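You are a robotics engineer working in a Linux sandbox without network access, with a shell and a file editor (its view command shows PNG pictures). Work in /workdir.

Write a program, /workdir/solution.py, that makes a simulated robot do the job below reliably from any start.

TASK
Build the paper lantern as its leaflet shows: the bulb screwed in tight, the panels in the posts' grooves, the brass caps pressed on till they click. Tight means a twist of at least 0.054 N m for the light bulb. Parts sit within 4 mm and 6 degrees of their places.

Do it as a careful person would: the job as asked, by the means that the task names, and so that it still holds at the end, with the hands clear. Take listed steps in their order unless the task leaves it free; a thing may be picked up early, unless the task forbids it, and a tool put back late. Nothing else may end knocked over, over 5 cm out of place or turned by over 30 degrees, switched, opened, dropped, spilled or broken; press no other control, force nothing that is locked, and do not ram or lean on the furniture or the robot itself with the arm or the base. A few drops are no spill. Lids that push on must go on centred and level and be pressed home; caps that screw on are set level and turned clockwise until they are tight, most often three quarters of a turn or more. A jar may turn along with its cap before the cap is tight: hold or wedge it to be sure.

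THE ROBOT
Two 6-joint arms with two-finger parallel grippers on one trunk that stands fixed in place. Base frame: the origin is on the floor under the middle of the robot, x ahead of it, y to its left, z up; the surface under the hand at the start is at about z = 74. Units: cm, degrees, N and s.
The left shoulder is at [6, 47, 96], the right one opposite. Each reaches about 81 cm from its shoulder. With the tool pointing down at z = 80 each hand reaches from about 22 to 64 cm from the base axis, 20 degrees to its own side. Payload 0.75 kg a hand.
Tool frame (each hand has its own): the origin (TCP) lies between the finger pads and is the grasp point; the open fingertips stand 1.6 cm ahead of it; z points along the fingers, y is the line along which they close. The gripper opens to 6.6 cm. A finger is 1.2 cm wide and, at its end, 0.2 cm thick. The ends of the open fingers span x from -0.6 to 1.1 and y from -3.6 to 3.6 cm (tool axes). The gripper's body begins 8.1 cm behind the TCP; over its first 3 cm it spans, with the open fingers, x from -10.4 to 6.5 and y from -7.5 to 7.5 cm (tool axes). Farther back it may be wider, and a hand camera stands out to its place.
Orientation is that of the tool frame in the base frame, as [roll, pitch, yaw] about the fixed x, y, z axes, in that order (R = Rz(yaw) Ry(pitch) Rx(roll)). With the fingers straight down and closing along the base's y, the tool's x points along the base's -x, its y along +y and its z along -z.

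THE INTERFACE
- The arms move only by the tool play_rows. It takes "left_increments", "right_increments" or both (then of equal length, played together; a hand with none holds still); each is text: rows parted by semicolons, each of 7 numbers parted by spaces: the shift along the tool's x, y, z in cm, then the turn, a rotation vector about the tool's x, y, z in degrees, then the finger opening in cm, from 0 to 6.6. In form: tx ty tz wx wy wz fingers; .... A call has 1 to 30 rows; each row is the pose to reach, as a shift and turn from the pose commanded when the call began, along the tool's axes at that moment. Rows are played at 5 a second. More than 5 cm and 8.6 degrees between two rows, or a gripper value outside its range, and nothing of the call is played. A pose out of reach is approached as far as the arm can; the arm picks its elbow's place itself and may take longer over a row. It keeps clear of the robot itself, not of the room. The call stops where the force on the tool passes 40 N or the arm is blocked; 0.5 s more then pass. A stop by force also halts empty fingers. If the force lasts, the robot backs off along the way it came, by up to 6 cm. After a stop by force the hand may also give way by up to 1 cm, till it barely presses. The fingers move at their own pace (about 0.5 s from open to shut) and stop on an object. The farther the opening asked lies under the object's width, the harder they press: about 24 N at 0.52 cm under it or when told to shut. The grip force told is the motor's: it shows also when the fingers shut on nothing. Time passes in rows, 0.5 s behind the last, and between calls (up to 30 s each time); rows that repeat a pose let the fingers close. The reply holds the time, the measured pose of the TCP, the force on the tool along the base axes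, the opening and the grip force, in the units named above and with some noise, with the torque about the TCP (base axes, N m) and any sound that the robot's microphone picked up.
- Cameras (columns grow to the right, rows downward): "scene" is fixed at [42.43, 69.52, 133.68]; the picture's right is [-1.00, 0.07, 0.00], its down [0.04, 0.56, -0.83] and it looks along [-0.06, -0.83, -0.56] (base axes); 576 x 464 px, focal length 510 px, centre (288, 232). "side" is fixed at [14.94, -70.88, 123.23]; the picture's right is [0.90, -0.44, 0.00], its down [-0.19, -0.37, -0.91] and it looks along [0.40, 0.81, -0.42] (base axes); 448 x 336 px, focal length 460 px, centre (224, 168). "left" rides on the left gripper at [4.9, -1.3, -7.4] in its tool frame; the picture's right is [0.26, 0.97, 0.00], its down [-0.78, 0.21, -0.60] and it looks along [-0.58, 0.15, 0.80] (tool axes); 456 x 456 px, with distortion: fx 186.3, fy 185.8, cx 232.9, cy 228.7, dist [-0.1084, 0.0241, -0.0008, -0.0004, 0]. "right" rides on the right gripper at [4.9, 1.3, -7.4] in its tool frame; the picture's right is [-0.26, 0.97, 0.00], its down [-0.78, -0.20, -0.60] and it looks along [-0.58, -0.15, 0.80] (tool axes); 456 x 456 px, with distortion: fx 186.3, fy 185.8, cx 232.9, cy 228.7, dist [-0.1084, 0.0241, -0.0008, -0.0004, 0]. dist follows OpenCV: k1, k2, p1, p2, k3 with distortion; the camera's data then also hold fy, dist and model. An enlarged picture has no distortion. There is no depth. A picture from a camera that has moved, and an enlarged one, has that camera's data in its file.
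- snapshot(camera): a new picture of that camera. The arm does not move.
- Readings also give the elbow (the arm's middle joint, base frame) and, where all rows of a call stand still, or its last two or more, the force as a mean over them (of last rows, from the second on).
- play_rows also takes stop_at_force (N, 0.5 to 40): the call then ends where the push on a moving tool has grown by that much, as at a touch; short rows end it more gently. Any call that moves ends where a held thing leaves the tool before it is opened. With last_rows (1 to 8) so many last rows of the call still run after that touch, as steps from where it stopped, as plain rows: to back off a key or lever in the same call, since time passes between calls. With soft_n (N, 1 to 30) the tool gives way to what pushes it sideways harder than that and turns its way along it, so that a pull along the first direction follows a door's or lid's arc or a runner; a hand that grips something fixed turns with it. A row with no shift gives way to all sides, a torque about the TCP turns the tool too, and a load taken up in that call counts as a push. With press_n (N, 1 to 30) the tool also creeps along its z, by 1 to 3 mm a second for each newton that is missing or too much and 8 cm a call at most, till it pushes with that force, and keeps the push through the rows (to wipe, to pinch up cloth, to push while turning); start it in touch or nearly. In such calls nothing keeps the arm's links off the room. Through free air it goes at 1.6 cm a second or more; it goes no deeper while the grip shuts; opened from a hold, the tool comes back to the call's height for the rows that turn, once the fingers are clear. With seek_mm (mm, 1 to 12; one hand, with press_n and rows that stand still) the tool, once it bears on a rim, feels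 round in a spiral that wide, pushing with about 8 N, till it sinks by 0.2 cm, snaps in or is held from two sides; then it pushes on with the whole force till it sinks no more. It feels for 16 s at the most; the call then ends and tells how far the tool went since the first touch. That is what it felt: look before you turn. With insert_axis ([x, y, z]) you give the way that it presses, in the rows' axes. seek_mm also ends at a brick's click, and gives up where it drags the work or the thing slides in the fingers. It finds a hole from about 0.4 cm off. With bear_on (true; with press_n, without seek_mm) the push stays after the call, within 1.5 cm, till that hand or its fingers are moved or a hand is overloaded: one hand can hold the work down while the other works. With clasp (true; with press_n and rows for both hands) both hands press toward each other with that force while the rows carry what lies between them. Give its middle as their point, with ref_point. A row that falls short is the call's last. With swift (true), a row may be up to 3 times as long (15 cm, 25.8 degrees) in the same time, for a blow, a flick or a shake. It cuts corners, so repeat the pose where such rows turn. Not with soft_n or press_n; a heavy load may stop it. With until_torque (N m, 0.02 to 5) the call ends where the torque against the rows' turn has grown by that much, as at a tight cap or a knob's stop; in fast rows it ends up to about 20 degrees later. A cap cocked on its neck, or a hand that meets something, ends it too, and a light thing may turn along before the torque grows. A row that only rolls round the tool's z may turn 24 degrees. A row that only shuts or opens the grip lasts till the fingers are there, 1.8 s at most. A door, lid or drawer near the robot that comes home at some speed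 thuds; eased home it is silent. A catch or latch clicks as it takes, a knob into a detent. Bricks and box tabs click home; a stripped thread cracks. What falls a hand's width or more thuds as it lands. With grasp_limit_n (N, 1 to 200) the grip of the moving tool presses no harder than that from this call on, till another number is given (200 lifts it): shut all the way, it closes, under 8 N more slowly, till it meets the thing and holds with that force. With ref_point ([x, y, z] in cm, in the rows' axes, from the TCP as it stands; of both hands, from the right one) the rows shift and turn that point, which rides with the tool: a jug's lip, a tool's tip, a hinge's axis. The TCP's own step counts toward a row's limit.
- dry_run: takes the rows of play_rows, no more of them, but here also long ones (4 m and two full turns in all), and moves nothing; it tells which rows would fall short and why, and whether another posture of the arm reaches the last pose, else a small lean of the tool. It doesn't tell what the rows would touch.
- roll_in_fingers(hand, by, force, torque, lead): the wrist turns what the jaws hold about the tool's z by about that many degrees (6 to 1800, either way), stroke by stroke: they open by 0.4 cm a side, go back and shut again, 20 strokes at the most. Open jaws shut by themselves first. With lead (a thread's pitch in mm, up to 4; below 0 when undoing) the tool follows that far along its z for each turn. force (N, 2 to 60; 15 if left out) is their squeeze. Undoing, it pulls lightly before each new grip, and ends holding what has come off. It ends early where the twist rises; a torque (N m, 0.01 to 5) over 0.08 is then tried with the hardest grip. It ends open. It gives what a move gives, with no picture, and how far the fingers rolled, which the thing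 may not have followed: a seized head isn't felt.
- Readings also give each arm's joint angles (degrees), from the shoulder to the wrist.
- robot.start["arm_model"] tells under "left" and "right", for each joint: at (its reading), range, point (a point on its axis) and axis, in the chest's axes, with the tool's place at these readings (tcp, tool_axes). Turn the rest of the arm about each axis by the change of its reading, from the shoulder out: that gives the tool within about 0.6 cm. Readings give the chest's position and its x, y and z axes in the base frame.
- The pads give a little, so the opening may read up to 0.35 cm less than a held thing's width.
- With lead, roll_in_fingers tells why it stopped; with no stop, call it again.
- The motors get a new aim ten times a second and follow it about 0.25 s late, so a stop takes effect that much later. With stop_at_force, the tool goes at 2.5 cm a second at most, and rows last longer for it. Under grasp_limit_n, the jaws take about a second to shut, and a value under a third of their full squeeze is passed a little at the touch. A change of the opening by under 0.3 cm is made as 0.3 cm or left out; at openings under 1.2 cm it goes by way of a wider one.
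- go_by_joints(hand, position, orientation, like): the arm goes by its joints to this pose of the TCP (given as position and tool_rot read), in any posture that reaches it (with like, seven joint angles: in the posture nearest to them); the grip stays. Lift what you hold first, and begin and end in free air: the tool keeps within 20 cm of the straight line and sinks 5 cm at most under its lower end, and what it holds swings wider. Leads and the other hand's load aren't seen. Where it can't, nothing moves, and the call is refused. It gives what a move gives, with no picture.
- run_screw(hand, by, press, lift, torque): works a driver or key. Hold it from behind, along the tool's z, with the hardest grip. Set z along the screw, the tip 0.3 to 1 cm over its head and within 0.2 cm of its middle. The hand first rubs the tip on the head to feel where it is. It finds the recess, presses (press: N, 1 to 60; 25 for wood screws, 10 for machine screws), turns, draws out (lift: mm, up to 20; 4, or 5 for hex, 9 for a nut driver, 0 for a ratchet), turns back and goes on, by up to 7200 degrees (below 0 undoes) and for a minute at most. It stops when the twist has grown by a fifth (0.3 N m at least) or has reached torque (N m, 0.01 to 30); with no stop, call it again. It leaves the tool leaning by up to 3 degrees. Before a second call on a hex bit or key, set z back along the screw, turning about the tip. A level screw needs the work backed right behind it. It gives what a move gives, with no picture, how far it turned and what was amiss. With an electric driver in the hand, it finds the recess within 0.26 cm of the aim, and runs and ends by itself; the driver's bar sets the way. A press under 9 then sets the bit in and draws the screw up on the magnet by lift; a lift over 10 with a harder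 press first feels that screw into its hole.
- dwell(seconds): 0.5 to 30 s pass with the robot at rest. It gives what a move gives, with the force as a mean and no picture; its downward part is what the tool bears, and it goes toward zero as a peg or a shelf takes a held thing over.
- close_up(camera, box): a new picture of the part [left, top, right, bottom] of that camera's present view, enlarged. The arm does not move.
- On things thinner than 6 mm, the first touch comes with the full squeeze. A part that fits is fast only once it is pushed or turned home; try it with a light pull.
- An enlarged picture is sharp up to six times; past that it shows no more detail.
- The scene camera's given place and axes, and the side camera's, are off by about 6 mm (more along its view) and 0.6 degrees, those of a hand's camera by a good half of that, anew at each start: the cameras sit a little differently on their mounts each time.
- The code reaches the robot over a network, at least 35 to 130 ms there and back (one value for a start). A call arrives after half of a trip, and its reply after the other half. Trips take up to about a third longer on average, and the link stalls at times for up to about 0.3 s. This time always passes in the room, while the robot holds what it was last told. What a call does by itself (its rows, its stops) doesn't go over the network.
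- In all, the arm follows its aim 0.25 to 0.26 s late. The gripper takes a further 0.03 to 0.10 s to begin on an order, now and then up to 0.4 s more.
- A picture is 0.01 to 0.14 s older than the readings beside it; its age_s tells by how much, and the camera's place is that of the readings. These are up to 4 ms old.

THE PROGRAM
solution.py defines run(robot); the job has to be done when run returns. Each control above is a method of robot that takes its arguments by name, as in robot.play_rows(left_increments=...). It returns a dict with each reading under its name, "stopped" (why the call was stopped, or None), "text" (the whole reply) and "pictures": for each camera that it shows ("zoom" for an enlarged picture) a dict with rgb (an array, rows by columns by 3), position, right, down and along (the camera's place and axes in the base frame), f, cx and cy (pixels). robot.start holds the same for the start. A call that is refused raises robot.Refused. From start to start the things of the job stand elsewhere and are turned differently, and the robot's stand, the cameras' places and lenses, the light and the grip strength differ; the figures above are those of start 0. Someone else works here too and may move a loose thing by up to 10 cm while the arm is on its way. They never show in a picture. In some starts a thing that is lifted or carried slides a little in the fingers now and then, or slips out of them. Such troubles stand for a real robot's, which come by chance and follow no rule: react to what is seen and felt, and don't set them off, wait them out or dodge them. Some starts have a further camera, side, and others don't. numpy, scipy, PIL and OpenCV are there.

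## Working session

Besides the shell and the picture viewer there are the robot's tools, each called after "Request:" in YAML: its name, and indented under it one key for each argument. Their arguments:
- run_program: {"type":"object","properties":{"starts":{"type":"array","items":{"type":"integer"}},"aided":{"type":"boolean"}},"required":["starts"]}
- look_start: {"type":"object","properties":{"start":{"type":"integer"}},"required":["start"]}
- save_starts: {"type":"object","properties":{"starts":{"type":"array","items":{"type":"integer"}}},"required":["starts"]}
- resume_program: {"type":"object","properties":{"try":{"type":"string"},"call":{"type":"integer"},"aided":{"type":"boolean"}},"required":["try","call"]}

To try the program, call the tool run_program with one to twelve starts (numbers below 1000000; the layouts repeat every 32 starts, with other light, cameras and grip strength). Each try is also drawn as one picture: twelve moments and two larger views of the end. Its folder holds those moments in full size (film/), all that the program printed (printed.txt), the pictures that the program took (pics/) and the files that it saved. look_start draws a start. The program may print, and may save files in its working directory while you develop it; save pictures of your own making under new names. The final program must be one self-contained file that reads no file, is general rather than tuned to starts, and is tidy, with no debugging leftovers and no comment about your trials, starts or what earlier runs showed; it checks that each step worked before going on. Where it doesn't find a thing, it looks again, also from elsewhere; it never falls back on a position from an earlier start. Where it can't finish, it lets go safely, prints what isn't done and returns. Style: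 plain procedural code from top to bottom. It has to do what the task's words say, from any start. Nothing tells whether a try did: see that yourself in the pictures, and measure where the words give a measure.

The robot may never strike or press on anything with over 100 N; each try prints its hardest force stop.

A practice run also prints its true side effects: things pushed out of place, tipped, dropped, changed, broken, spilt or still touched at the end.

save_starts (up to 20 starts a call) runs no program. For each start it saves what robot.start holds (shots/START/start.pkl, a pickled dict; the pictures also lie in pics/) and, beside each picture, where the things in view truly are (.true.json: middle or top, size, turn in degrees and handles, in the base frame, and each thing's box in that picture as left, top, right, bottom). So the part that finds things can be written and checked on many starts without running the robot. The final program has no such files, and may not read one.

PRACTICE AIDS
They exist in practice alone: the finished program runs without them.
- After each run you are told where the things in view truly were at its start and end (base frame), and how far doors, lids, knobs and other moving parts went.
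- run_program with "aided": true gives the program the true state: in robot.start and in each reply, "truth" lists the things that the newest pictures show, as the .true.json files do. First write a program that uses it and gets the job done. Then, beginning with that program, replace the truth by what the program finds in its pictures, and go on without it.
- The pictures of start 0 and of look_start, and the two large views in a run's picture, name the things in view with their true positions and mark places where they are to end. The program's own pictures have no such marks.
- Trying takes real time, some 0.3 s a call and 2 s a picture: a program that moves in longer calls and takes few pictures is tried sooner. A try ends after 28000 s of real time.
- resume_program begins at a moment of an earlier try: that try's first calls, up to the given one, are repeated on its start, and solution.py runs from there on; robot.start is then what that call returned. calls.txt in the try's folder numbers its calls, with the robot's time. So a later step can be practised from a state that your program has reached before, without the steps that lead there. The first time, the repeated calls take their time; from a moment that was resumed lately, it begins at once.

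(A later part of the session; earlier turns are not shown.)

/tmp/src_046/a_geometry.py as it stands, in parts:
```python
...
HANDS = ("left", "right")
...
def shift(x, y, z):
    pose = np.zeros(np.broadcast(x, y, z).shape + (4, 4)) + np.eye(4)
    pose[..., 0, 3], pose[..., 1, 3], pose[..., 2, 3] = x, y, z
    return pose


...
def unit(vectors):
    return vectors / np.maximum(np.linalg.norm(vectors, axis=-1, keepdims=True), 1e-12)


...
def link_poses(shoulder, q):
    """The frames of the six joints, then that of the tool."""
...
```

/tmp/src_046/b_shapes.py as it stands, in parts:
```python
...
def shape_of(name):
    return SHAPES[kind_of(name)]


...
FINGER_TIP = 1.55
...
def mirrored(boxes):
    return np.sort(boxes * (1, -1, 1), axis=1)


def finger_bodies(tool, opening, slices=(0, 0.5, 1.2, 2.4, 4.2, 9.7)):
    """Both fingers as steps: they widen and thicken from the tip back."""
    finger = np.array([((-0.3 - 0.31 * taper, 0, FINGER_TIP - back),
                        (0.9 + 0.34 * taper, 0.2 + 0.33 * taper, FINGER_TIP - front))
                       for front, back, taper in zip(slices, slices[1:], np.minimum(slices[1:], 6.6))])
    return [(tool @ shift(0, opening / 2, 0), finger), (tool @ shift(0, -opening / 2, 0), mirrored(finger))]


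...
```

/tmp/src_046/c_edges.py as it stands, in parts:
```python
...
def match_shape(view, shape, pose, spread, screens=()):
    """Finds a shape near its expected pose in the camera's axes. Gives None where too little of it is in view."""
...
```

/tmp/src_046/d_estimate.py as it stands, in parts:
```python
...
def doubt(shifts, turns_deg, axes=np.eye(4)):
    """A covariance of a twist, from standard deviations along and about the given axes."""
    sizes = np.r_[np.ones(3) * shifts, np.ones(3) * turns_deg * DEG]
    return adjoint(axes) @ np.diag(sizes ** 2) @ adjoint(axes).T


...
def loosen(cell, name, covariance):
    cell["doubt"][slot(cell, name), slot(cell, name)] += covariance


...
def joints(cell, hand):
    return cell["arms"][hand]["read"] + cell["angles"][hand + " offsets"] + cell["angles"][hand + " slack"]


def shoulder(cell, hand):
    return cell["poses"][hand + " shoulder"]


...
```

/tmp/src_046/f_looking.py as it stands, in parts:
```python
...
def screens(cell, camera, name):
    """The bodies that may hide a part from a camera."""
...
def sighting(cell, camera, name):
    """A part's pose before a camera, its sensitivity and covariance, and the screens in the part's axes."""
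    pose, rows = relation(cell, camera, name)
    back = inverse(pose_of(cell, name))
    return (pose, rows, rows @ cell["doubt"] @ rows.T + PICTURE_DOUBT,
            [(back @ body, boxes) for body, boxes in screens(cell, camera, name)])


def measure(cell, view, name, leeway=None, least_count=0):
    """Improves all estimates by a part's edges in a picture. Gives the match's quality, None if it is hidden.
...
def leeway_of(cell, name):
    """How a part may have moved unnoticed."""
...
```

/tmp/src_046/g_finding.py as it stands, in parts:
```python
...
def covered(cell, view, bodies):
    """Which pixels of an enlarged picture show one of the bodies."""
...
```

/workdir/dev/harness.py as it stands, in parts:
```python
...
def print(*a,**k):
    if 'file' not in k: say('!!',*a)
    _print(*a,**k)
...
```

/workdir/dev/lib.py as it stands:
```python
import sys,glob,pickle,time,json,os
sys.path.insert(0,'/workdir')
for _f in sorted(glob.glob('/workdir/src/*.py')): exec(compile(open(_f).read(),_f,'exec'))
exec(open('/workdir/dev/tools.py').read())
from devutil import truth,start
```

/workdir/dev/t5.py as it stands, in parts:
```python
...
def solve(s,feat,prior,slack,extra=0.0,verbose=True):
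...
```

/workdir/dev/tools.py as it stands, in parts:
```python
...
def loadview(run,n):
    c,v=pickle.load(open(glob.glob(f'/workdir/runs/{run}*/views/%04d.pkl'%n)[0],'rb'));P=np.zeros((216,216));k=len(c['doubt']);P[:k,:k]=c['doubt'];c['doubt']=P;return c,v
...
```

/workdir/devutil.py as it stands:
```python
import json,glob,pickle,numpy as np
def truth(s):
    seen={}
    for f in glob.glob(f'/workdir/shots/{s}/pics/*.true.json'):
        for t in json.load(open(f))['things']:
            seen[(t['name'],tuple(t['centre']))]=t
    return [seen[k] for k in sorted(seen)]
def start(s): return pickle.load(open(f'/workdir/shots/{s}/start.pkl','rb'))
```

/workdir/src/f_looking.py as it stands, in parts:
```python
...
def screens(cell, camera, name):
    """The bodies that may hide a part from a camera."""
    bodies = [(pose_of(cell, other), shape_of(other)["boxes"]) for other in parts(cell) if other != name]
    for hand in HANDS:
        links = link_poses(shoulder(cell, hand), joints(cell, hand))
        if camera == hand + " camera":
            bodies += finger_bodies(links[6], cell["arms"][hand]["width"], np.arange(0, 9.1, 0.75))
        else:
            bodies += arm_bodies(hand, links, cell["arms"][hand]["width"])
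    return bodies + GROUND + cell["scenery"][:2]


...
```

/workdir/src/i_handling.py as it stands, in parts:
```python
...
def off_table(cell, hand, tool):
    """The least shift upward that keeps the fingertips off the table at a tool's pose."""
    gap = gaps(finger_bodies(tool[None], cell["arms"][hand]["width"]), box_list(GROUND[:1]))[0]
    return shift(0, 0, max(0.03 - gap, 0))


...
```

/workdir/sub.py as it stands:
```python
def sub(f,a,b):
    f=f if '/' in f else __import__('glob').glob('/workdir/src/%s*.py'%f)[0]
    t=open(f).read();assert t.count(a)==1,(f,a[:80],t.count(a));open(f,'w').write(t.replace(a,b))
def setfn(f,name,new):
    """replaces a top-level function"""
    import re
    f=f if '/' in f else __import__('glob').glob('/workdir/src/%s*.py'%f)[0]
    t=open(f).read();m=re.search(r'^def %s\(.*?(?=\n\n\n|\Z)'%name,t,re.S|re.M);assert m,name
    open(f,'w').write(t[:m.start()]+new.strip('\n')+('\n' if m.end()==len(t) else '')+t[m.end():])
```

```bash
cd /workdir && grep -n "def loadview" -A6 dev/tools.py; grep -n "def cp" -A6 dev/tools.py; cat > dev/t_axial.py <<'E'
exec(open('/workdir/dev/lib.py').read())
import re
np.set_printoptions(precision=1,suppress=True,linewidth=220)
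def curve(cell,view,name,slides):
    pose,rows,spread,hiding=sighting(cell,view['camera'],name);out=[]
    for s in slides:
        f=match_shape(view,shape_of(name),pose@shift(0,0,-s),spread,[(shift(0,0,s)@b,x) for b,x in hiding])
        out.append((np.nan,np.nan) if f is None else (s-f['twist'][2],(f['agree']-0.45).sum()))
    return np.array(out)
for run in sys.argv[1:]:
  for d in sorted(glob.glob('runs/'+run+'*')):
    seen=set()
    for l in open(d+'/log.txt'):
        m=re.search(r'see (\d+) (\w+) (post \d) q',l)
        if not m or m.group(1) in seen: continue
        n=int(m.group(1));cell,view=loadview(d[5:],n);name=m.group(3)
        if cell['parents'].get(name) not in HANDS: continue
        seen.add(m.group(1))
        if re.search(r'see %d \w+ base q'%n,open(d+'/log.txt').read()): measure(cell,view,'base',leeway_of(cell,'base'))
        measure(cell,view,name,leeway_of(cell,name))
        loosen(cell,name,doubt((0.02,0.02,0.25),0.1))
        c=curve(cell,view,name,[0,-0.6,0.6,1.2,1.8,2.4,3.0]);k=np.nanargmax(c[:,1])
        print(d[5:],n,m.group(2).ljust(5),name,'best %.2f gain %.0f'%(c[k,0],c[k,1]-c[0,1]),c[:,0],(c[:,1]-c[0,1]).round(),'%.0f'%c[0,1])
E
time python3 dev/t_axial.py 047_start133
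```

```text
46:def loadview(run,n):
47-    c,v=pickle.load(open(glob.glob(f'/workdir/runs/{run}*/views/%04d.pkl'%n)[0],'rb'));P=np.zeros((216,216));k=len(c['doubt']);P[:k,:k]=c['doubt'];c['doubt']=P;return c,v
48-def rect(v,pose,o,ex,ey,W,H,s=40):
49-    u,w=np.meshgrid(np.arange(W*s)/s,np.arange(H*s)/s);P=np.array(o)+u[...,None]*np.array(ex)+w[...,None]*np.array(ey)
50-    px=to_pixels(v,apply(pose,P.reshape(-1,3))).reshape(P.shape[:2]+(2,)).astype(np.float32)
51-    im=cv2.remap(v['rgb'],px[...,0],px[...,1],cv2.INTER_CUBIC)
52-    for k in range(W): cv2.line(im,(k*s,0),(k*s,8),(0,255,255))
55:def cp(run,n):
56-    c=pickle.load(open('/workdir/runs/%s/cp_%04d.pkl'%(run,int(n)),'rb'))[2];c.setdefault('regripped',[]);return c
57-def brief(p): return '[%.2f %.2f %.2f] yaw %.1f tilt %.1f'%(*p[:3,3],heading(p[:3,0])/DEG,np.arccos(min(p[2,2],1))/DEG)
047_start133 202 scene post 1 best 0.04 gain 0 [0.  0.  0.1 0.9 1.3 2.1 2.9] [  0.   0.  -0. -46. -51. -58. -62.] 75
047_start133 206 right post 1 best 0.03 gain 0 [0.  0.  0.  0.7 1.6 2.4 3. ] [  0.  -0.   0. -28. -36. -37. -39.] 71
047_start133 207 scene post 1 best -0.02 gain 0 [-0.  -0.6  0.7  1.2  1.8  2.4  3. ] [  0.  -3.  -7.  -9. -10. -10.  -8.] 17
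047_start133 213 left  post 1 best -0.60 gain 6 [-0.  -0.6  0.6  1.2  1.8  2.4  3. ] [  0.   6.  -5. -11. -13. -18. -23.] 81
047_start133 214 right post 1 best 0.00 gain 0 [ 0.  -0.   0.   1.1  2.   2.9  3.3] [  0.  -1.  -1. -18. -20. -21. -22.] 55
047_start133 225 side  post 4 best 2.00 gain 15 [ 0.7 -0.4  0.8  1.2  2.   2.3  2.6] [ 0. -9.  5. 11. 15.  8.  3.] 24
047_start133 226 scene post 4 best 1.72 gain 11 [-0.  -1.   0.6  1.1  1.7  2.4  3. ] [ 0. -5.  4. 10. 11. 10. 10.] 30
047_start133 230 left  post 4 best -0.60 gain 1 [-0.  -0.6  1.   1.3  1.6  1.9  2.8] [ 0.  1. -2. -2.  0. -3. -7.] 41
047_start133 231 scene post 4 best 2.01 gain 21 [-0.3 -0.3  0.8  1.3  2.   2.   3. ] [ 0.  0.  9. 13. 21. 21. 17.] 49
047_start133 235 scene post 4 best 2.19 gain 28 [ 0.5 -0.1  1.1  1.1  2.2  2.2  2.4] [ 0. -4. 15. 14. 28. 27. 25.] 40
047_start133 236 left  post 4 best 2.21 gain 6 [-0.  -0.6  0.6  1.2  2.2  2.4  3. ] [ 0. -2.  1.  1.  6.  4. -2.] 44
047_start133 240 scene post 4 best 1.41 gain 26 [ 0.5 -0.   1.4  1.5  1.5  2.   2.8] [ 0. -3. 26. 26. 26.  6. -8.] 53
047_start133 241 right post 4 best 1.56 gain 22 [ 0.3 -0.3  0.7  1.6  1.6  1.6  2.8] [  0. -10.   5.  22.  22.  22.  12.] 37
047_start133 242 left  post 4 best 1.18 gain 7 [ 0.2 -0.5  0.7  1.2  1.8  2.4  3. ] [ 0. -7.  4.  7.  6.  6.  5.] 71
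047_start133 249 scene post 4 best 0.88 gain 0 [ 0.9 -0.5  0.9  0.9  1.5  2.2  2.7] [  0. -40.  -0.  -0. -33. -41. -49.] 101
047_start133 288 left  post 3 best -0.00 gain 0 [-0.  -0.6  0.7  1.2  1.4  2.3  2.9] [  0.  -0.  -1.  -7.  -9. -13. -22.] 123
047_start133 291 left  post 3 best 0.66 gain 1 [ 0.  -0.6  0.7  1.7  1.7  1.9  3.3] [  0.  -3.   1.   1.   0.  -1. -10.] 57
047_start133 292 scene post 3 best 1.22 gain 4 [ 0.  -1.1  1.1  1.2  1.8  2.4  3. ] [  0. -13.   4.   4.   1.   2.   1.] 51
047_start133 296 scene post 3 best 1.70 gain 17 [ 0.3 -0.6  0.7  1.6  1.7  2.1  2.9] [  0. -20.  -5.  13.  17.   9.  11.] 53
047_start133 297 left  post 3 best -0.56 gain 2 [ 0.  -0.6  0.7  1.3  1.8  2.4  3. ] [  0.   2.  -6.  -7.  -5. -13. -15.] 78
047_start133 298 side  post 3 best 1.28 gain 4 [-0.  -1.1  0.6  1.3  2.   2.4  3. ] [ 0. -5.  2.  4.  4.  2.  3.] 51
047_start133 308 side  post 3 best 1.97 gain 20 [-0.  -0.4  1.1  1.1  2.   2.   3.1] [ 0. -1.  9. 10. 20. 19. 16.] 22
047_start133 309 scene post 3 best 2.00 gain 54 [-0.  -0.7  0.6  2.   2.   2.   2.6] [ 0. -7.  6. 53. 53. 54. 33.] 45
047_start133 310 right post 3 best 0.00 gain 0 [ 0.  -0.6  0.6  1.3  2.   2.4  3. ] [ 0. -0. -2. -1. -4. -6. -8.] 53
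047_start133 315 left  post 3 best 3.00 gain 63 [-0.  -0.6  0.6  1.2  1.8  2.4  3. ] [  0. -10.  11.  21.  34.  47.  63.] 157
047_start133 316 scene post 3 best 2.39 gain 7 [-0.1 -0.6  0.6  0.7  1.8  2.4  3. ] [  0. -10.   3.   5.   7.   7.   6.] 23
real	0m6.767s
user	0m12.841s
sys	0m0.116s
```

```bash
cd /workdir && cat > dev/t_fing.py <<'E'
exec(open('/workdir/dev/lib.py').read())
from PIL import Image
ims=[]
for a in sys.argv[1:]:
    run,n=a.split(':');cell,view=loadview(run,int(n));cam=view['camera'];hand=cam.split()[0]
    links=link_poses(shoulder(cell,hand),joints(cell,hand))
    B=[b for b in screens(cell,cam,None) if len(b[1])>=12]
    m=covered(cell,view,B);im=(255*(view['rgb']/255.)**0.6).astype(np.uint8)
    e=cv2.morphologyEx(m.astype(np.uint8),cv2.MORPH_GRADIENT,np.ones((2,2),np.uint8))>0;im[e]=(0,255,0)
    print(a,cam,cell['arms'][hand]['width'],view['focal'],view['centre'],view['size'],cell['poses'][cam][:3,3])
    ims.append(cv2.resize(im,(600,600),interpolation=cv2.INTER_CUBIC))
while len(ims)%3: ims.append(ims[0]*0)
Image.fromarray(np.vstack([np.hstack(ims[k:k+3]) for k in range(0,len(ims),3)])).save('/tmp/m.png')
E
grep -h "see .* \(left\|right\) panel" runs/047_start130/log.txt | sed -n '6,14p' | cut -c1-80; grep -h "see .* right post" runs/047_start13[4]/log.txt | sed -n '1,14p' | cut -c1-80
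python3 dev/t_fing.py 047_start133:220 047_start133:230 047_start133:288 047_start133:291 047_start133:213 047_start133:217
```

```text
[339 588s]    see 339 left panel 3 q0.81 n228 s1  [ 0.3  -0.27  0.06] [-1.1 -1.6
[342 592s]    see 342 right panel 3 q0.64 n334 s14  [ 0.09  0.06 -0.12] [ 0.2 -0
[348 610s]    see 348 right panel 3 q0.80 n324 s2  [-0.04  0.11  0.04] [0.4 0.3 
[358 623s]    see 358 left panel 1 q0.73 n404 s6  [-0.07  0.    0.16] [-0.1  0.1
[363 629s]    see 363 left panel 1 q0.82 n227 s0  [ 0.14 -0.17 -0.02] [-0.7 -0.8
[367 642s]    see 367 right panel 1 q0.76 n306 s9  [ 0.13 -0.07 -0.04] [-0.  -0.
[373 660s]    see 373 right panel 1 q0.71 n334 s0  [ 0.02  0.02 -0.04] [-0.   0.
[383 682s]    see 383 left panel 2 q0.63 n426 s4  [-0.04 -0.02  0.16] [-0.2  0.1
[390 691s]    see 390 right panel 2 q0.86 n308 s1  [-0.24  0.05  0.02] [0.1 0.2 
[212 408s]    see 212 right post 1 q0.88 n343 s1  [-0.05 -0.02  0.05] [ 0.1  0. 
[220 418s]    see 220 right post 1 q0.80 n291 s0  [0.04 0.01 0.04] [ 0.1 -0.6 -0
[244 456s]    see 244 right post 1 q0.80 n303 s2  [-0.    0.04  0.04] [-0.2 -0.3
[258 479s]    see 258 right post 3 q0.64 n137 s12  [-0.17 -0.1  -0.15] [-0.3  0.
[266 486s]    see 266 right post 3 q0.70 n120 s11  [0.29 0.19 0.08] [ 0.4 -0.7  
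[282 512s]    see 282 right post 2 q0.91 n99 s4  [ 0.06 -0.16 -0.18] [0.1 0.1 0.
[289 520s]    see 289 right post 2 q0.87 n63 s0  [-0.01  0.03 -0.  ] [ 0.1  0.1 
[306 556s]    see 306 right post 4 q0.76 n281 s1  [-0.01  0.01 -0.03] [-0.  -0.1
[350 639s]    see 350 right post 4 q0.71 n238 s0  [-0.   -0.    0.03] [0.1 0.1 0
[350 639s]    see 350 right post 1 q0.63 n102 s1  [-0.    0.02 -0.  ] [-0.   0. 
[357 657s]    see 357 right post 4 q0.74 n245 s1  [ 0.01 -0.01  0.01] [0.  0.  0
[357 657s]    see 357 right post 1 q0.68 n109 s0  [ 0.01  0.02 -0.  ] [ 0.1 -0. 
[378 712s]    see 378 right post 2 q0.87 n128 s0  [-0.    0.01 -0.01] [ 0.1  0. 
[378 712s]    see 378 right post 3 q0.72 n183 s29  [ 0.18  0.11 -0.03] [ 0.4 -0.
047_start133:220 left camera 3.8 [304.9 304.9] [248.1 278.5] [456 456] [ 4.59 -1.2  -7.18]
047_start133:230 left camera 1.52 [165.9 165.9] [229. 224.] [456 456] [ 4.59 -1.2  -7.2 ]
047_start133:288 left camera 1.48 [204.3 204.3] [246.3 210. ] [456 456] [ 4.59 -1.2  -7.2 ]
047_start133:291 left camera 1.52 [163.6 163.6] [232.1 227.2] [456 456] [ 4.59 -1.2  -7.2 ]
047_start133:213 left camera 1.48 [163.6 163.6] [232.1 227.2] [456 456] [ 4.6  -1.19 -7.2 ]
047_start133:217 left camera 3.8 [163.6 163.6] [232.1 227.2] [456 456] [ 4.59 -1.2  -7.2 ]
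```

View /tmp/m.png

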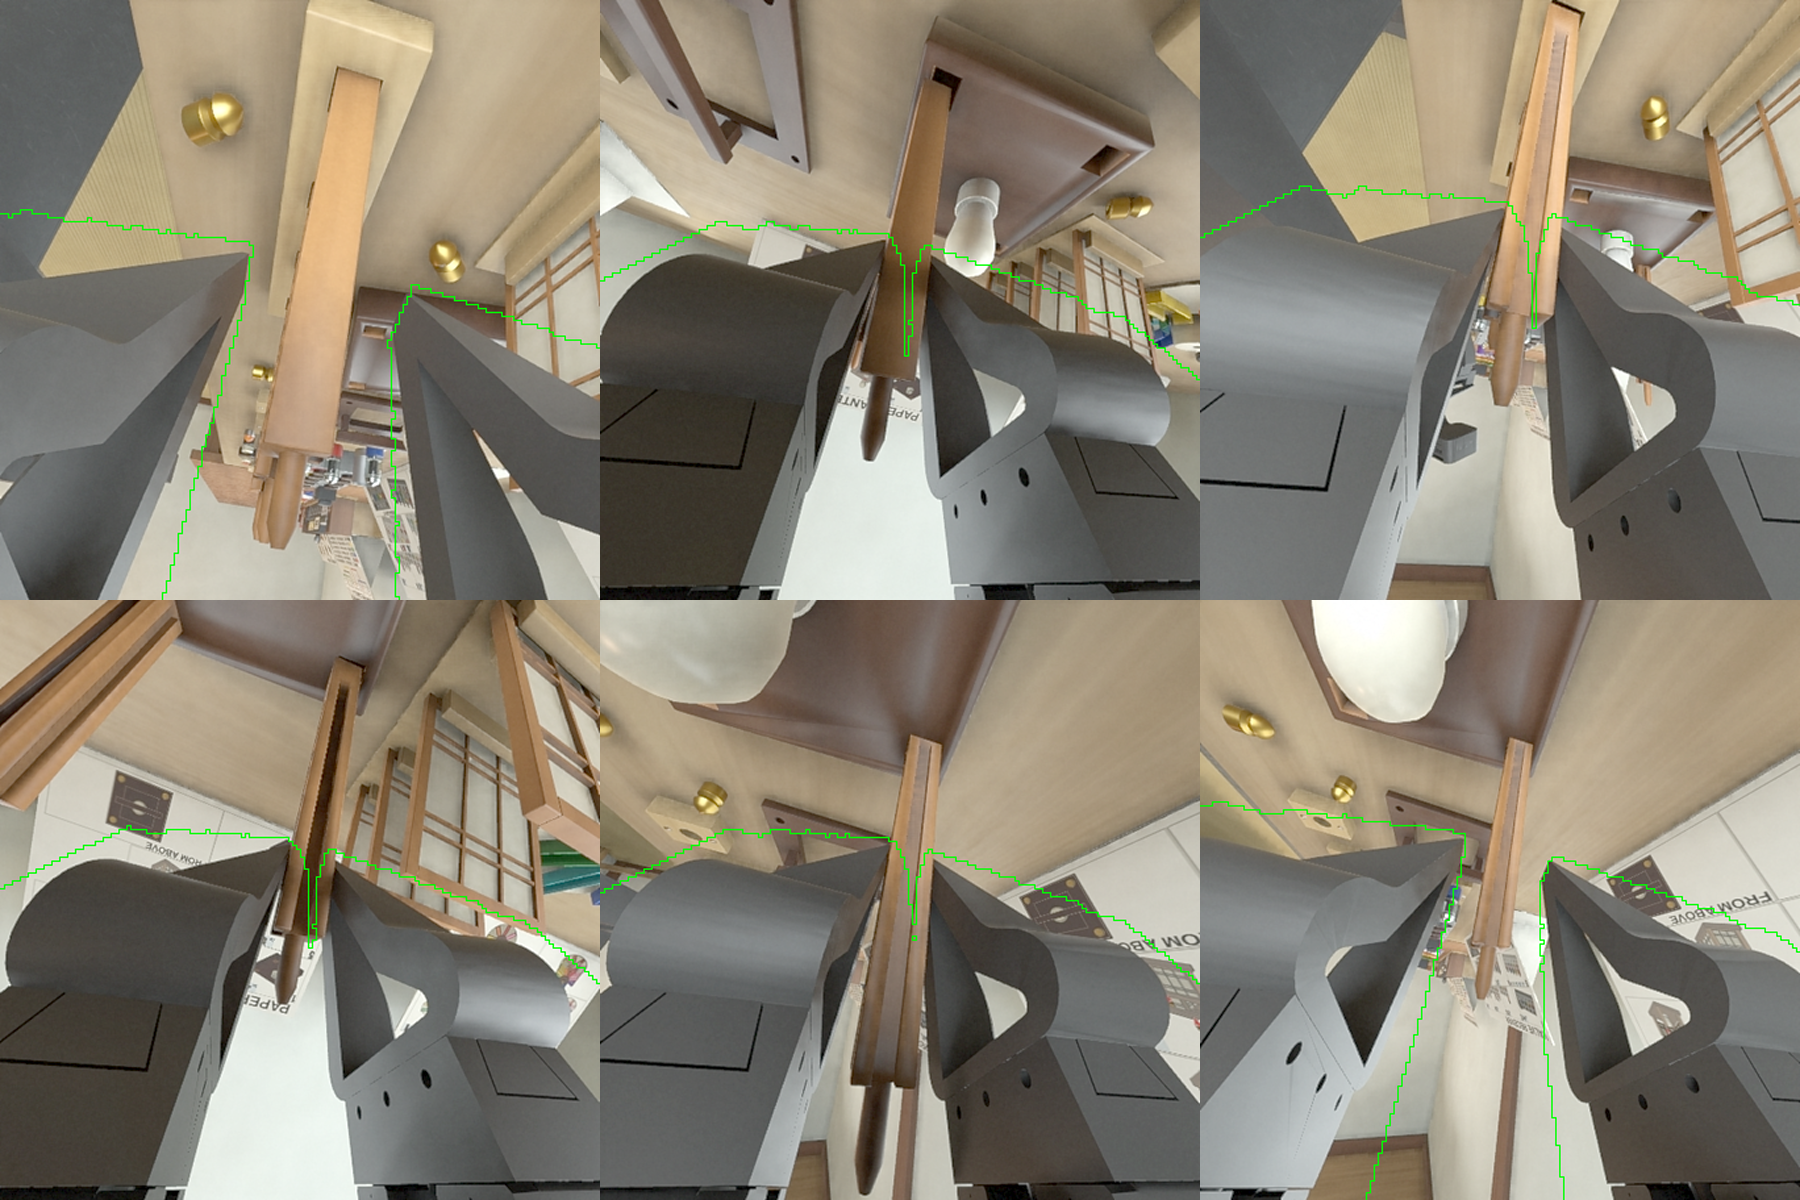

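```bash
cd /workdir && cp -r src /tmp/src_047 && cat > /tmp/a.py <<'E'
exec(open('/workdir/dev/lib.py').read())
np.set_printoptions(precision=2,suppress=True,linewidth=220)
def ray(n,p):
    cell,view=loadview('047_start133',n);T=cell['poses']['left camera'];p=np.array(p)*456/600
    return T[:3,3],T[:3,:3]@unit(np.r_[(p-view['centre'])/view['focal'],1]),cell['arms']['left']['width']
def tri(side,*obs):
    A=np.zeros((3,3));b=np.zeros(3);R=[]
    for n,p in obs:
        o,d,w=ray(n,p);o=o-side*w/2*Y;M=np.eye(3)-np.outer(d,d);A+=M;b+=M@o;R.append((M,o))
    x=np.linalg.solve(A,b);return x*(1,side,1),[round(float(np.linalg.norm(M@(x-o))),2) for M,o in R]
print('right bottom back corner',tri(1,(217,(362,497)),(213,(333,497)),(230,(333,495))))
print('right top corner',tri(1,(217,(525,390)),(213,(455,375))))
print('right tip top',tri(1,(217,(353,262)),(213,(331,263)),(220,(412,291))))
print('right tip bottom',tri(1,(217,(340,290)),(220,(393,342)),(213,(322,290))))
print('left bottom back corner',tri(-1,(217,(175,492)),(213,(205,490))))
print('left top corner',tri(-1,(217,(125,338)),(213,(235,335))))
E
python3 /tmp/a.py
cat > /tmp/e.py <<'E'
from sub import *
setfn('b_','finger_bodies','''def finger_bodies(tool, opening, slices=(0, 0.5, 1.2, 2.4, 4.2, 9.7), gape=0.0):
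    """Both fingers as steps: they widen, thicken and gape from the tip back."""
    finger = np.array([((-0.3 - 0.31 * taper, gape * front, FINGER_TIP - back),
                        (0.9 + 0.34 * taper, 0.2 + 0.33 * taper, FINGER_TIP - front))
                       for front, back, taper in zip(slices, slices[1:], np.minimum(slices[1:], 6.6))])
    return [(tool @ shift(0, opening / 2, 0), finger), (tool @ shift(0, -opening / 2, 0), mirrored(finger))]
''')
sub('f_','np.arange(0, 9.1, 0.75))','np.arange(0, 9.1, 0.75), 0.1)')
E
PYTHONPATH=/workdir python3 /tmp/e.py; python3 dev/t_fing.py 047_start133:220 047_start133:230 047_start134:266 047_start134:289 047_start130:339 047_start130:390
```

```text
right bottom back corner (array([-5.78,  2.05, -5.12]), [0.03, 0.06, 0.07])
right top corner (array([ 2.67,  0.65, -5.55]), [0.02, 0.02])
right tip top (array([0.49, 0.48, 2.26]), [0.05, 0.27, 0.23])
right tip bottom (array([-1.4 ,  0.65,  2.64]), [0.06, 0.24, 0.25])
left bottom back corner (array([-8.02,  1.42, -4.77]), [0.06, 0.06])
left top corner (array([ 2.51,  0.73, -5.5 ]), [0.12, 0.12])
047_start133:220 left camera 3.8 [304.9 304.9] [248.1 278.5] [456 456] [ 4.59 -1.2  -7.18]
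047_start133:230 left camera 1.52 [165.9 165.9] [229. 224.] [456 456] [ 4.59 -1.2  -7.2 ]
047_start134:266 right camera 3.58 [1098. 1098.] [130.6 292. ] [456 456] [ 4.78  1.   -7.29]
047_start134:289 right camera 3.58 [1096.6 1096.6] [130.2 334. ] [456 456] [ 4.78  0.99 -7.27]
047_start130:339 left camera 0.38 [352. 352.] [200.6 287.5] [456 456] [ 5.06 -1.59 -7.62]
047_start130:390 right camera 3.79 [763. 763.] [149.8 169.8] [456 456] [ 4.86  1.21 -7.52]
```

View /tmp/m.png

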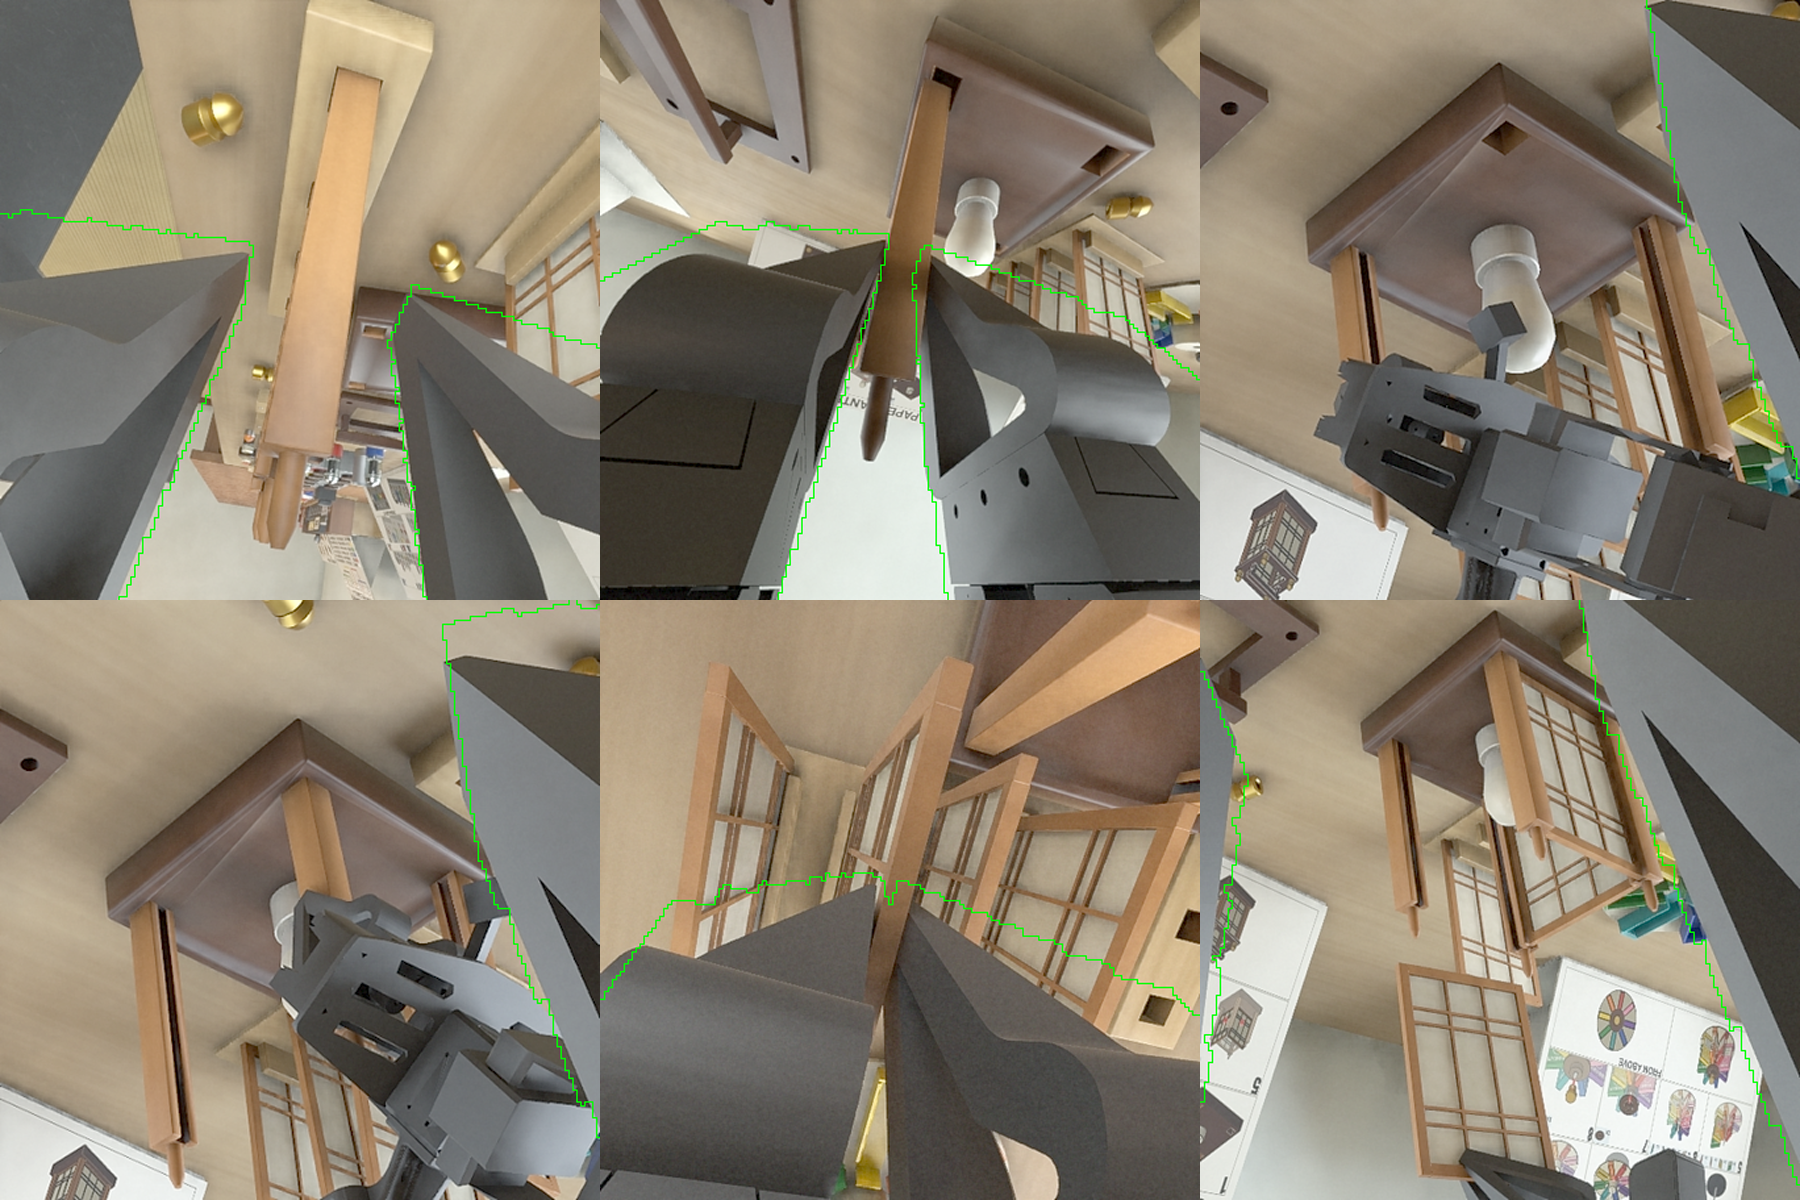

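```bash
cd /workdir && export OMP_NUM_THREADS=1 OPENBLAS_NUM_THREADS=1; python3 dev/t_axial.py 047_start133 | grep -E "left" | cut -c14-; (python3 dev/t_axial.py 047 > /tmp/ax47.txt &  python3 dev/t_axial.py 046 045 > /tmp/ax46.txt; wait); cat /tmp/ax4[67].txt | wc -l; cat /tmp/ax4[67].txt | grep -v start133 | awk '$9>=7' | cut -c1-170
```

```text
213 left  post 1 best 0.00 gain 0 [-0.  -0.   0.   0.9  1.8  2.3  2.8] [  0.  -0.   0. -45. -60. -65. -73.] 135
230 left  post 4 best 0.08 gain 0 [0.1 0.1 0.1 1.1 1.2 2.7 2.7] [  0.  -0.   0. -34. -33. -40. -42.] 54
236 left  post 4 best 2.16 gain 45 [-0.  -0.7  1.5  2.2  2.2  2.2  2.2] [ 0. -6. 21. 44. 45. 45. 45.] 23
242 left  post 4 best 1.62 gain 53 [-0.  -0.5  1.6  1.6  1.6  2.5  2.7] [  0. -10.  53.  53.  53.  27.  26.] 63
288 left  post 3 best 2.03 gain 15 [ 0.4 -0.3  0.8  1.2  2.   2.   2.7] [  0.  -6.  -8.  -7.  13.  15. -11.] 103
291 left  post 3 best 2.08 gain 35 [-0.1 -0.2  0.8  1.6  2.1  2.1  3. ] [ 0. -2. 14. 20. 35. 35. 12.] 36
297 left  post 3 best 1.58 gain 28 [ 0.  -0.6  1.   1.6  1.9  2.2  2.7] [ 0. -6. 16. 28. 22. 22. 16.] 27
315 left  post 3 best 3.36 gain 94 [-0.  -0.4  1.   1.   1.8  2.7  3.4] [  0. -14.  51.  53.  52.  77.  94.] 184
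778
046_start81 225 scene post 3 best 1.21 gain 7 [ 0.  -0.8  0.6  1.2  1.8  2.4  3. ] [0. 4. 5. 7. 7. 6. 6.] 47
045_start10 275 scene post 1 best 0.83 gain 9 [ 0.  -0.3  0.8  0.8  1.2  2.4  3. ] [ 0.  4.  7.  9.  2. -5. -6.] 108
045_start82 279 side  post 1 best 1.15 gain 11 [ 0.  -0.   1.1  1.2  1.8  2.   2.8] [ 0. -1. 11. 11.  2. -1. -6.] 68
045_start87 183 scene post 1 best 1.69 gain 16 [-0.4 -0.5  0.8  1.6  1.7  2.4  3. ] [ 0. -1.  1. 15. 16.  6.  4.] 37
045_start87 190 right post 1 best 1.19 gain 22 [-0.  -0.2  1.2  1.2  1.2  2.1  2.8] [ 0.  0. 22. 20. 21.  3.  3.] 39
045_start87 191 side  post 1 best 1.21 gain 12 [ 0.6 -0.1  1.2  1.2  1.2  2.6  3.2] [ 0. -7. 12. 12. 12. -5. -6.] 50
047_start128 187 scene post 1 best 1.56 gain 10 [-0.6 -0.6  0.   0.7  1.6  2.4  3. ] [ 0. -1.  2. -2. 10. -3. -2.] 49
047_start132 263 scene post 2 best 1.49 gain 31 [-0.1 -0.7  0.8  1.5  1.7  2.4  3. ] [  0. -13.  17.  31.  21.  25.  21.] 10
047_start132 266 left  post 2 best 0.10 gain 9 [ 0.  -0.   0.1  0.5  1.9  2.8  3. ] [  0.   0.   9. -29. -34. -34. -31.] 42
047_start132 288 right post 2 best 1.02 gain 7 [-0.  -1.   1.   1.   1.   2.4  3. ] [ 0. -0.  6.  7.  6. -3. -6.] 14
047_start132 290 right post 2 best 0.98 gain 14 [ 0.  -0.6  1.   1.   1.9  2.4  3. ] [ 0. -5. 14. 14.  6.  4.  3.] 58
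047_start136 234 right post 3 best -0.00 gain 15 [-0.  -0.  -0.   0.8  1.6  2.4  2.8] [  0.   1.  15. -41. -52. -64. -70.] 117
```

```bash
cd /workdir && cat > /tmp/mv.py <<'E'
import sys,glob,numpy as np,cv2
from PIL import Image
ims=[]
for a in sys.argv[2:]:
    r,n=a.split(':');im=np.array(Image.open(f'/workdir/runs/{r}/views/{int(n):04d}.jpg'));s=450/max(im.shape[:2]);im=cv2.resize(im,None,fx=s,fy=s,interpolation=cv2.INTER_AREA)
    c=np.zeros((450,450,3),np.uint8);c[:im.shape[0],:im.shape[1]]=im;cv2.putText(c,a,(3,14),0,.5,(255,255,0),1);ims.append(c)
k=int(sys.argv[1])
while len(ims)%k: ims.append(ims[0]*0)
Image.fromarray(np.vstack([np.hstack(ims[i:i+k]) for i in range(0,len(ims),k)])).save('/tmp/m.png')
E
cp /tmp/mv.py dev/mv.py; python3 dev/mv.py 4 045_start87:183 045_start87:190 045_start82:279 047_start128:187 047_start132:263 047_start132:266 047_start132:290 045_start10:275; ./lg 047_start132 see | awk -F'[][ ]' '$2>=255 && $2<=300' | grep -v " base q" | cut -c1-150
```

```text
[256 468s]    see 256 left post 3 q0.79 n289 s13  [-0.05 -0.01  0.32] [0.8 0.4 0.5]
[256 468s]   -> is_seated post 3 2 True mm [-0.3 -0.1  2.9] deg [0.8 0.4 0.5]
[256 468s] CHECKPOINT fit_next 3
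[256 468s] ===== fit_next post
[256 468s] pick_up left post 2 lean 30 az 3 at [0.26 0.   9.65] [35.16 13.36 74.05] yaw 2.5 tilt 0.3
[258 475s]    see 258 left post 2 q0.75 n212 s1  [ 0.07 -0.08  0.11] [-0.1 -0.1 -0.1]
[263 480s]    see 263 scene post 2 q0.49 n260 s15  [-0.11 -0.56 -0.07] [-3.1 -3.7 -0.7]
[263 480s]   -> line_up None sd 0.133 mm [350.2 129.  783. ] deg [-2.7 -3.7  2. ]
[263 480s]   -> pick_up width 1.48
[266 485s]    see 266 left post 2 q0.63 n148 s8  [-0.76  0.26  0.15] [2.1 3.  0.8]
[267 485s]    see 267 scene post 2 q0.66 n209 s5 WIDER [ 0.7   0.08 -1.52] [ 0.4 -2.4  0.1]
[268 485s]    see 268 side post 2 q0.73 n108 s2  [-0.    0.01 -0.05] [0.  0.1 0.3]
[268 485s]   -> line_up base sd 0.052 mm [-47.9  52.   29. ] deg [  2.2 -10.4 -88.8]
[269 487s]   -> hover mm [ 0.6 -0.8 -0.2] deg [ 0.4 -0.  -0.1]
[270 489s]   -> ease_in mm [-0.6 -2.8  2.1] deg [-0.6  0.7  0. ] F [-0.57 -0.56 -1.2 ] read [-3.7 12.   5.2]
[271 491s]   -> ease_in mm [-0.9 -2.6  4.8] deg [-0.7  0.2  0. ] F [-0.29 -0.28 -1.5 ] read [ 5.  -9.1  3.4]
[272 492s]   -> ease_in mm [ 0.3  0.  -0.2] deg [-0.2  0.1  0.1] F [0. 0. 0.] read [ 1.5 -2.9 -3.7]
[276 502s]    see 276 right post 2 q0.85 n152 s2  [ 0.33  0.57 -0.04] [ 1.5 -1.3 -0.6]
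[278 506s]    see 278 right post 2 q0.78 n169 s4  [-0.14 -0.32  0.11] [-0.3  0.1 -0.9]
[279 506s]    see 279 right post 2 q0.80 n182 s1  [ 0.   -0.01  0.  ] [-0.   0.  -0.4]
[279 506s]   -> line_up base sd 0.030 mm [-54.4  48.8  39.3] deg [ -8.7  -2.1 -91.6]
[281 509s]   -> hover mm [ 1.4 -1.   0.5] deg [-0.  -0.2 -0.1]
[282 510s]   -> ease_in mm [-1.  -1.5  2.4] deg [-0.4  0.2  0.6] F [-0.56  0.57 -1.2 ] read [ 4.6 -9.7  0.9]
[283 513s]   -> ease_in mm [-0.2 -2.6  5.1] deg [-0.4 -0.2  0.2] F [-0.28  0.29 -1.5 ] read [-5.6  8.8  6.6]
[284 515s]   -> ease_in mm [ 0.3  1.2 -1.4] deg [ 0.2  0.1 -0.2] F [0. 0. 0.] read [ 0.  -0.5 -5.4]
[288 520s]    see 288 right post 2 q0.61 n85 s2  [ 0.34 -0.05  0.98] [-0.  -2.1 -0.2]
[290 523s]    see 290 right post 2 q0.89 n130 s0  [-0.03  0.08 -0.01] [ 0.1 -0.1  0.2]
[292 526s]    see 292 right post 2 q0.80 n156 s1  [ 0.   -0.02 -0.  ] [ 0.  -0.   0.5]
[293 526s]    see 293 scene post 2 q0.55 n207 s0  [-0.   -0.01 -0.01] [-0.1  0.1  0.1]
[294 526s]    see 294 right post 2 q0.81 n155 s0  [ 0.    0.01 -0.  ] [ 0.  -0.   0.1]
[295 526s]    see 295 left post 2 q0.66 n131 s16  [ 0.01  0.06 -0.18] [-0.4  0.1 -0.2]
[295 526s]   -> line_up base sd 0.042 mm [-56.6  49.1  47.8] deg [-10.7  -1.3 -89.2]
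[296 528s]   -> hover mm [-0.   0.1  1.9] deg [-0.1 -0.  -0.4]
[297 530s]   -> ease_in mm [ 2.3 -3.6 10.1] deg [-1.1 -0.1  0.3] F [-0.56  0.57 -1.2 ] read [ 2.  -1.8  5.7]
[298 533s]   -> ease_in mm [ 4.8 -4.6 12.5] deg [-1.1 -0.8 -0. ] F [-0.28  0.29 -1.5 ] read [-3.7  7.4 10.9]
[299 534s]   -> ease_in mm [ 0.9  1.4 -0.4] deg [0.4 0.  0. ] F [0. 0. 0.] read [ 1.5 -3.4 -3.7]
```

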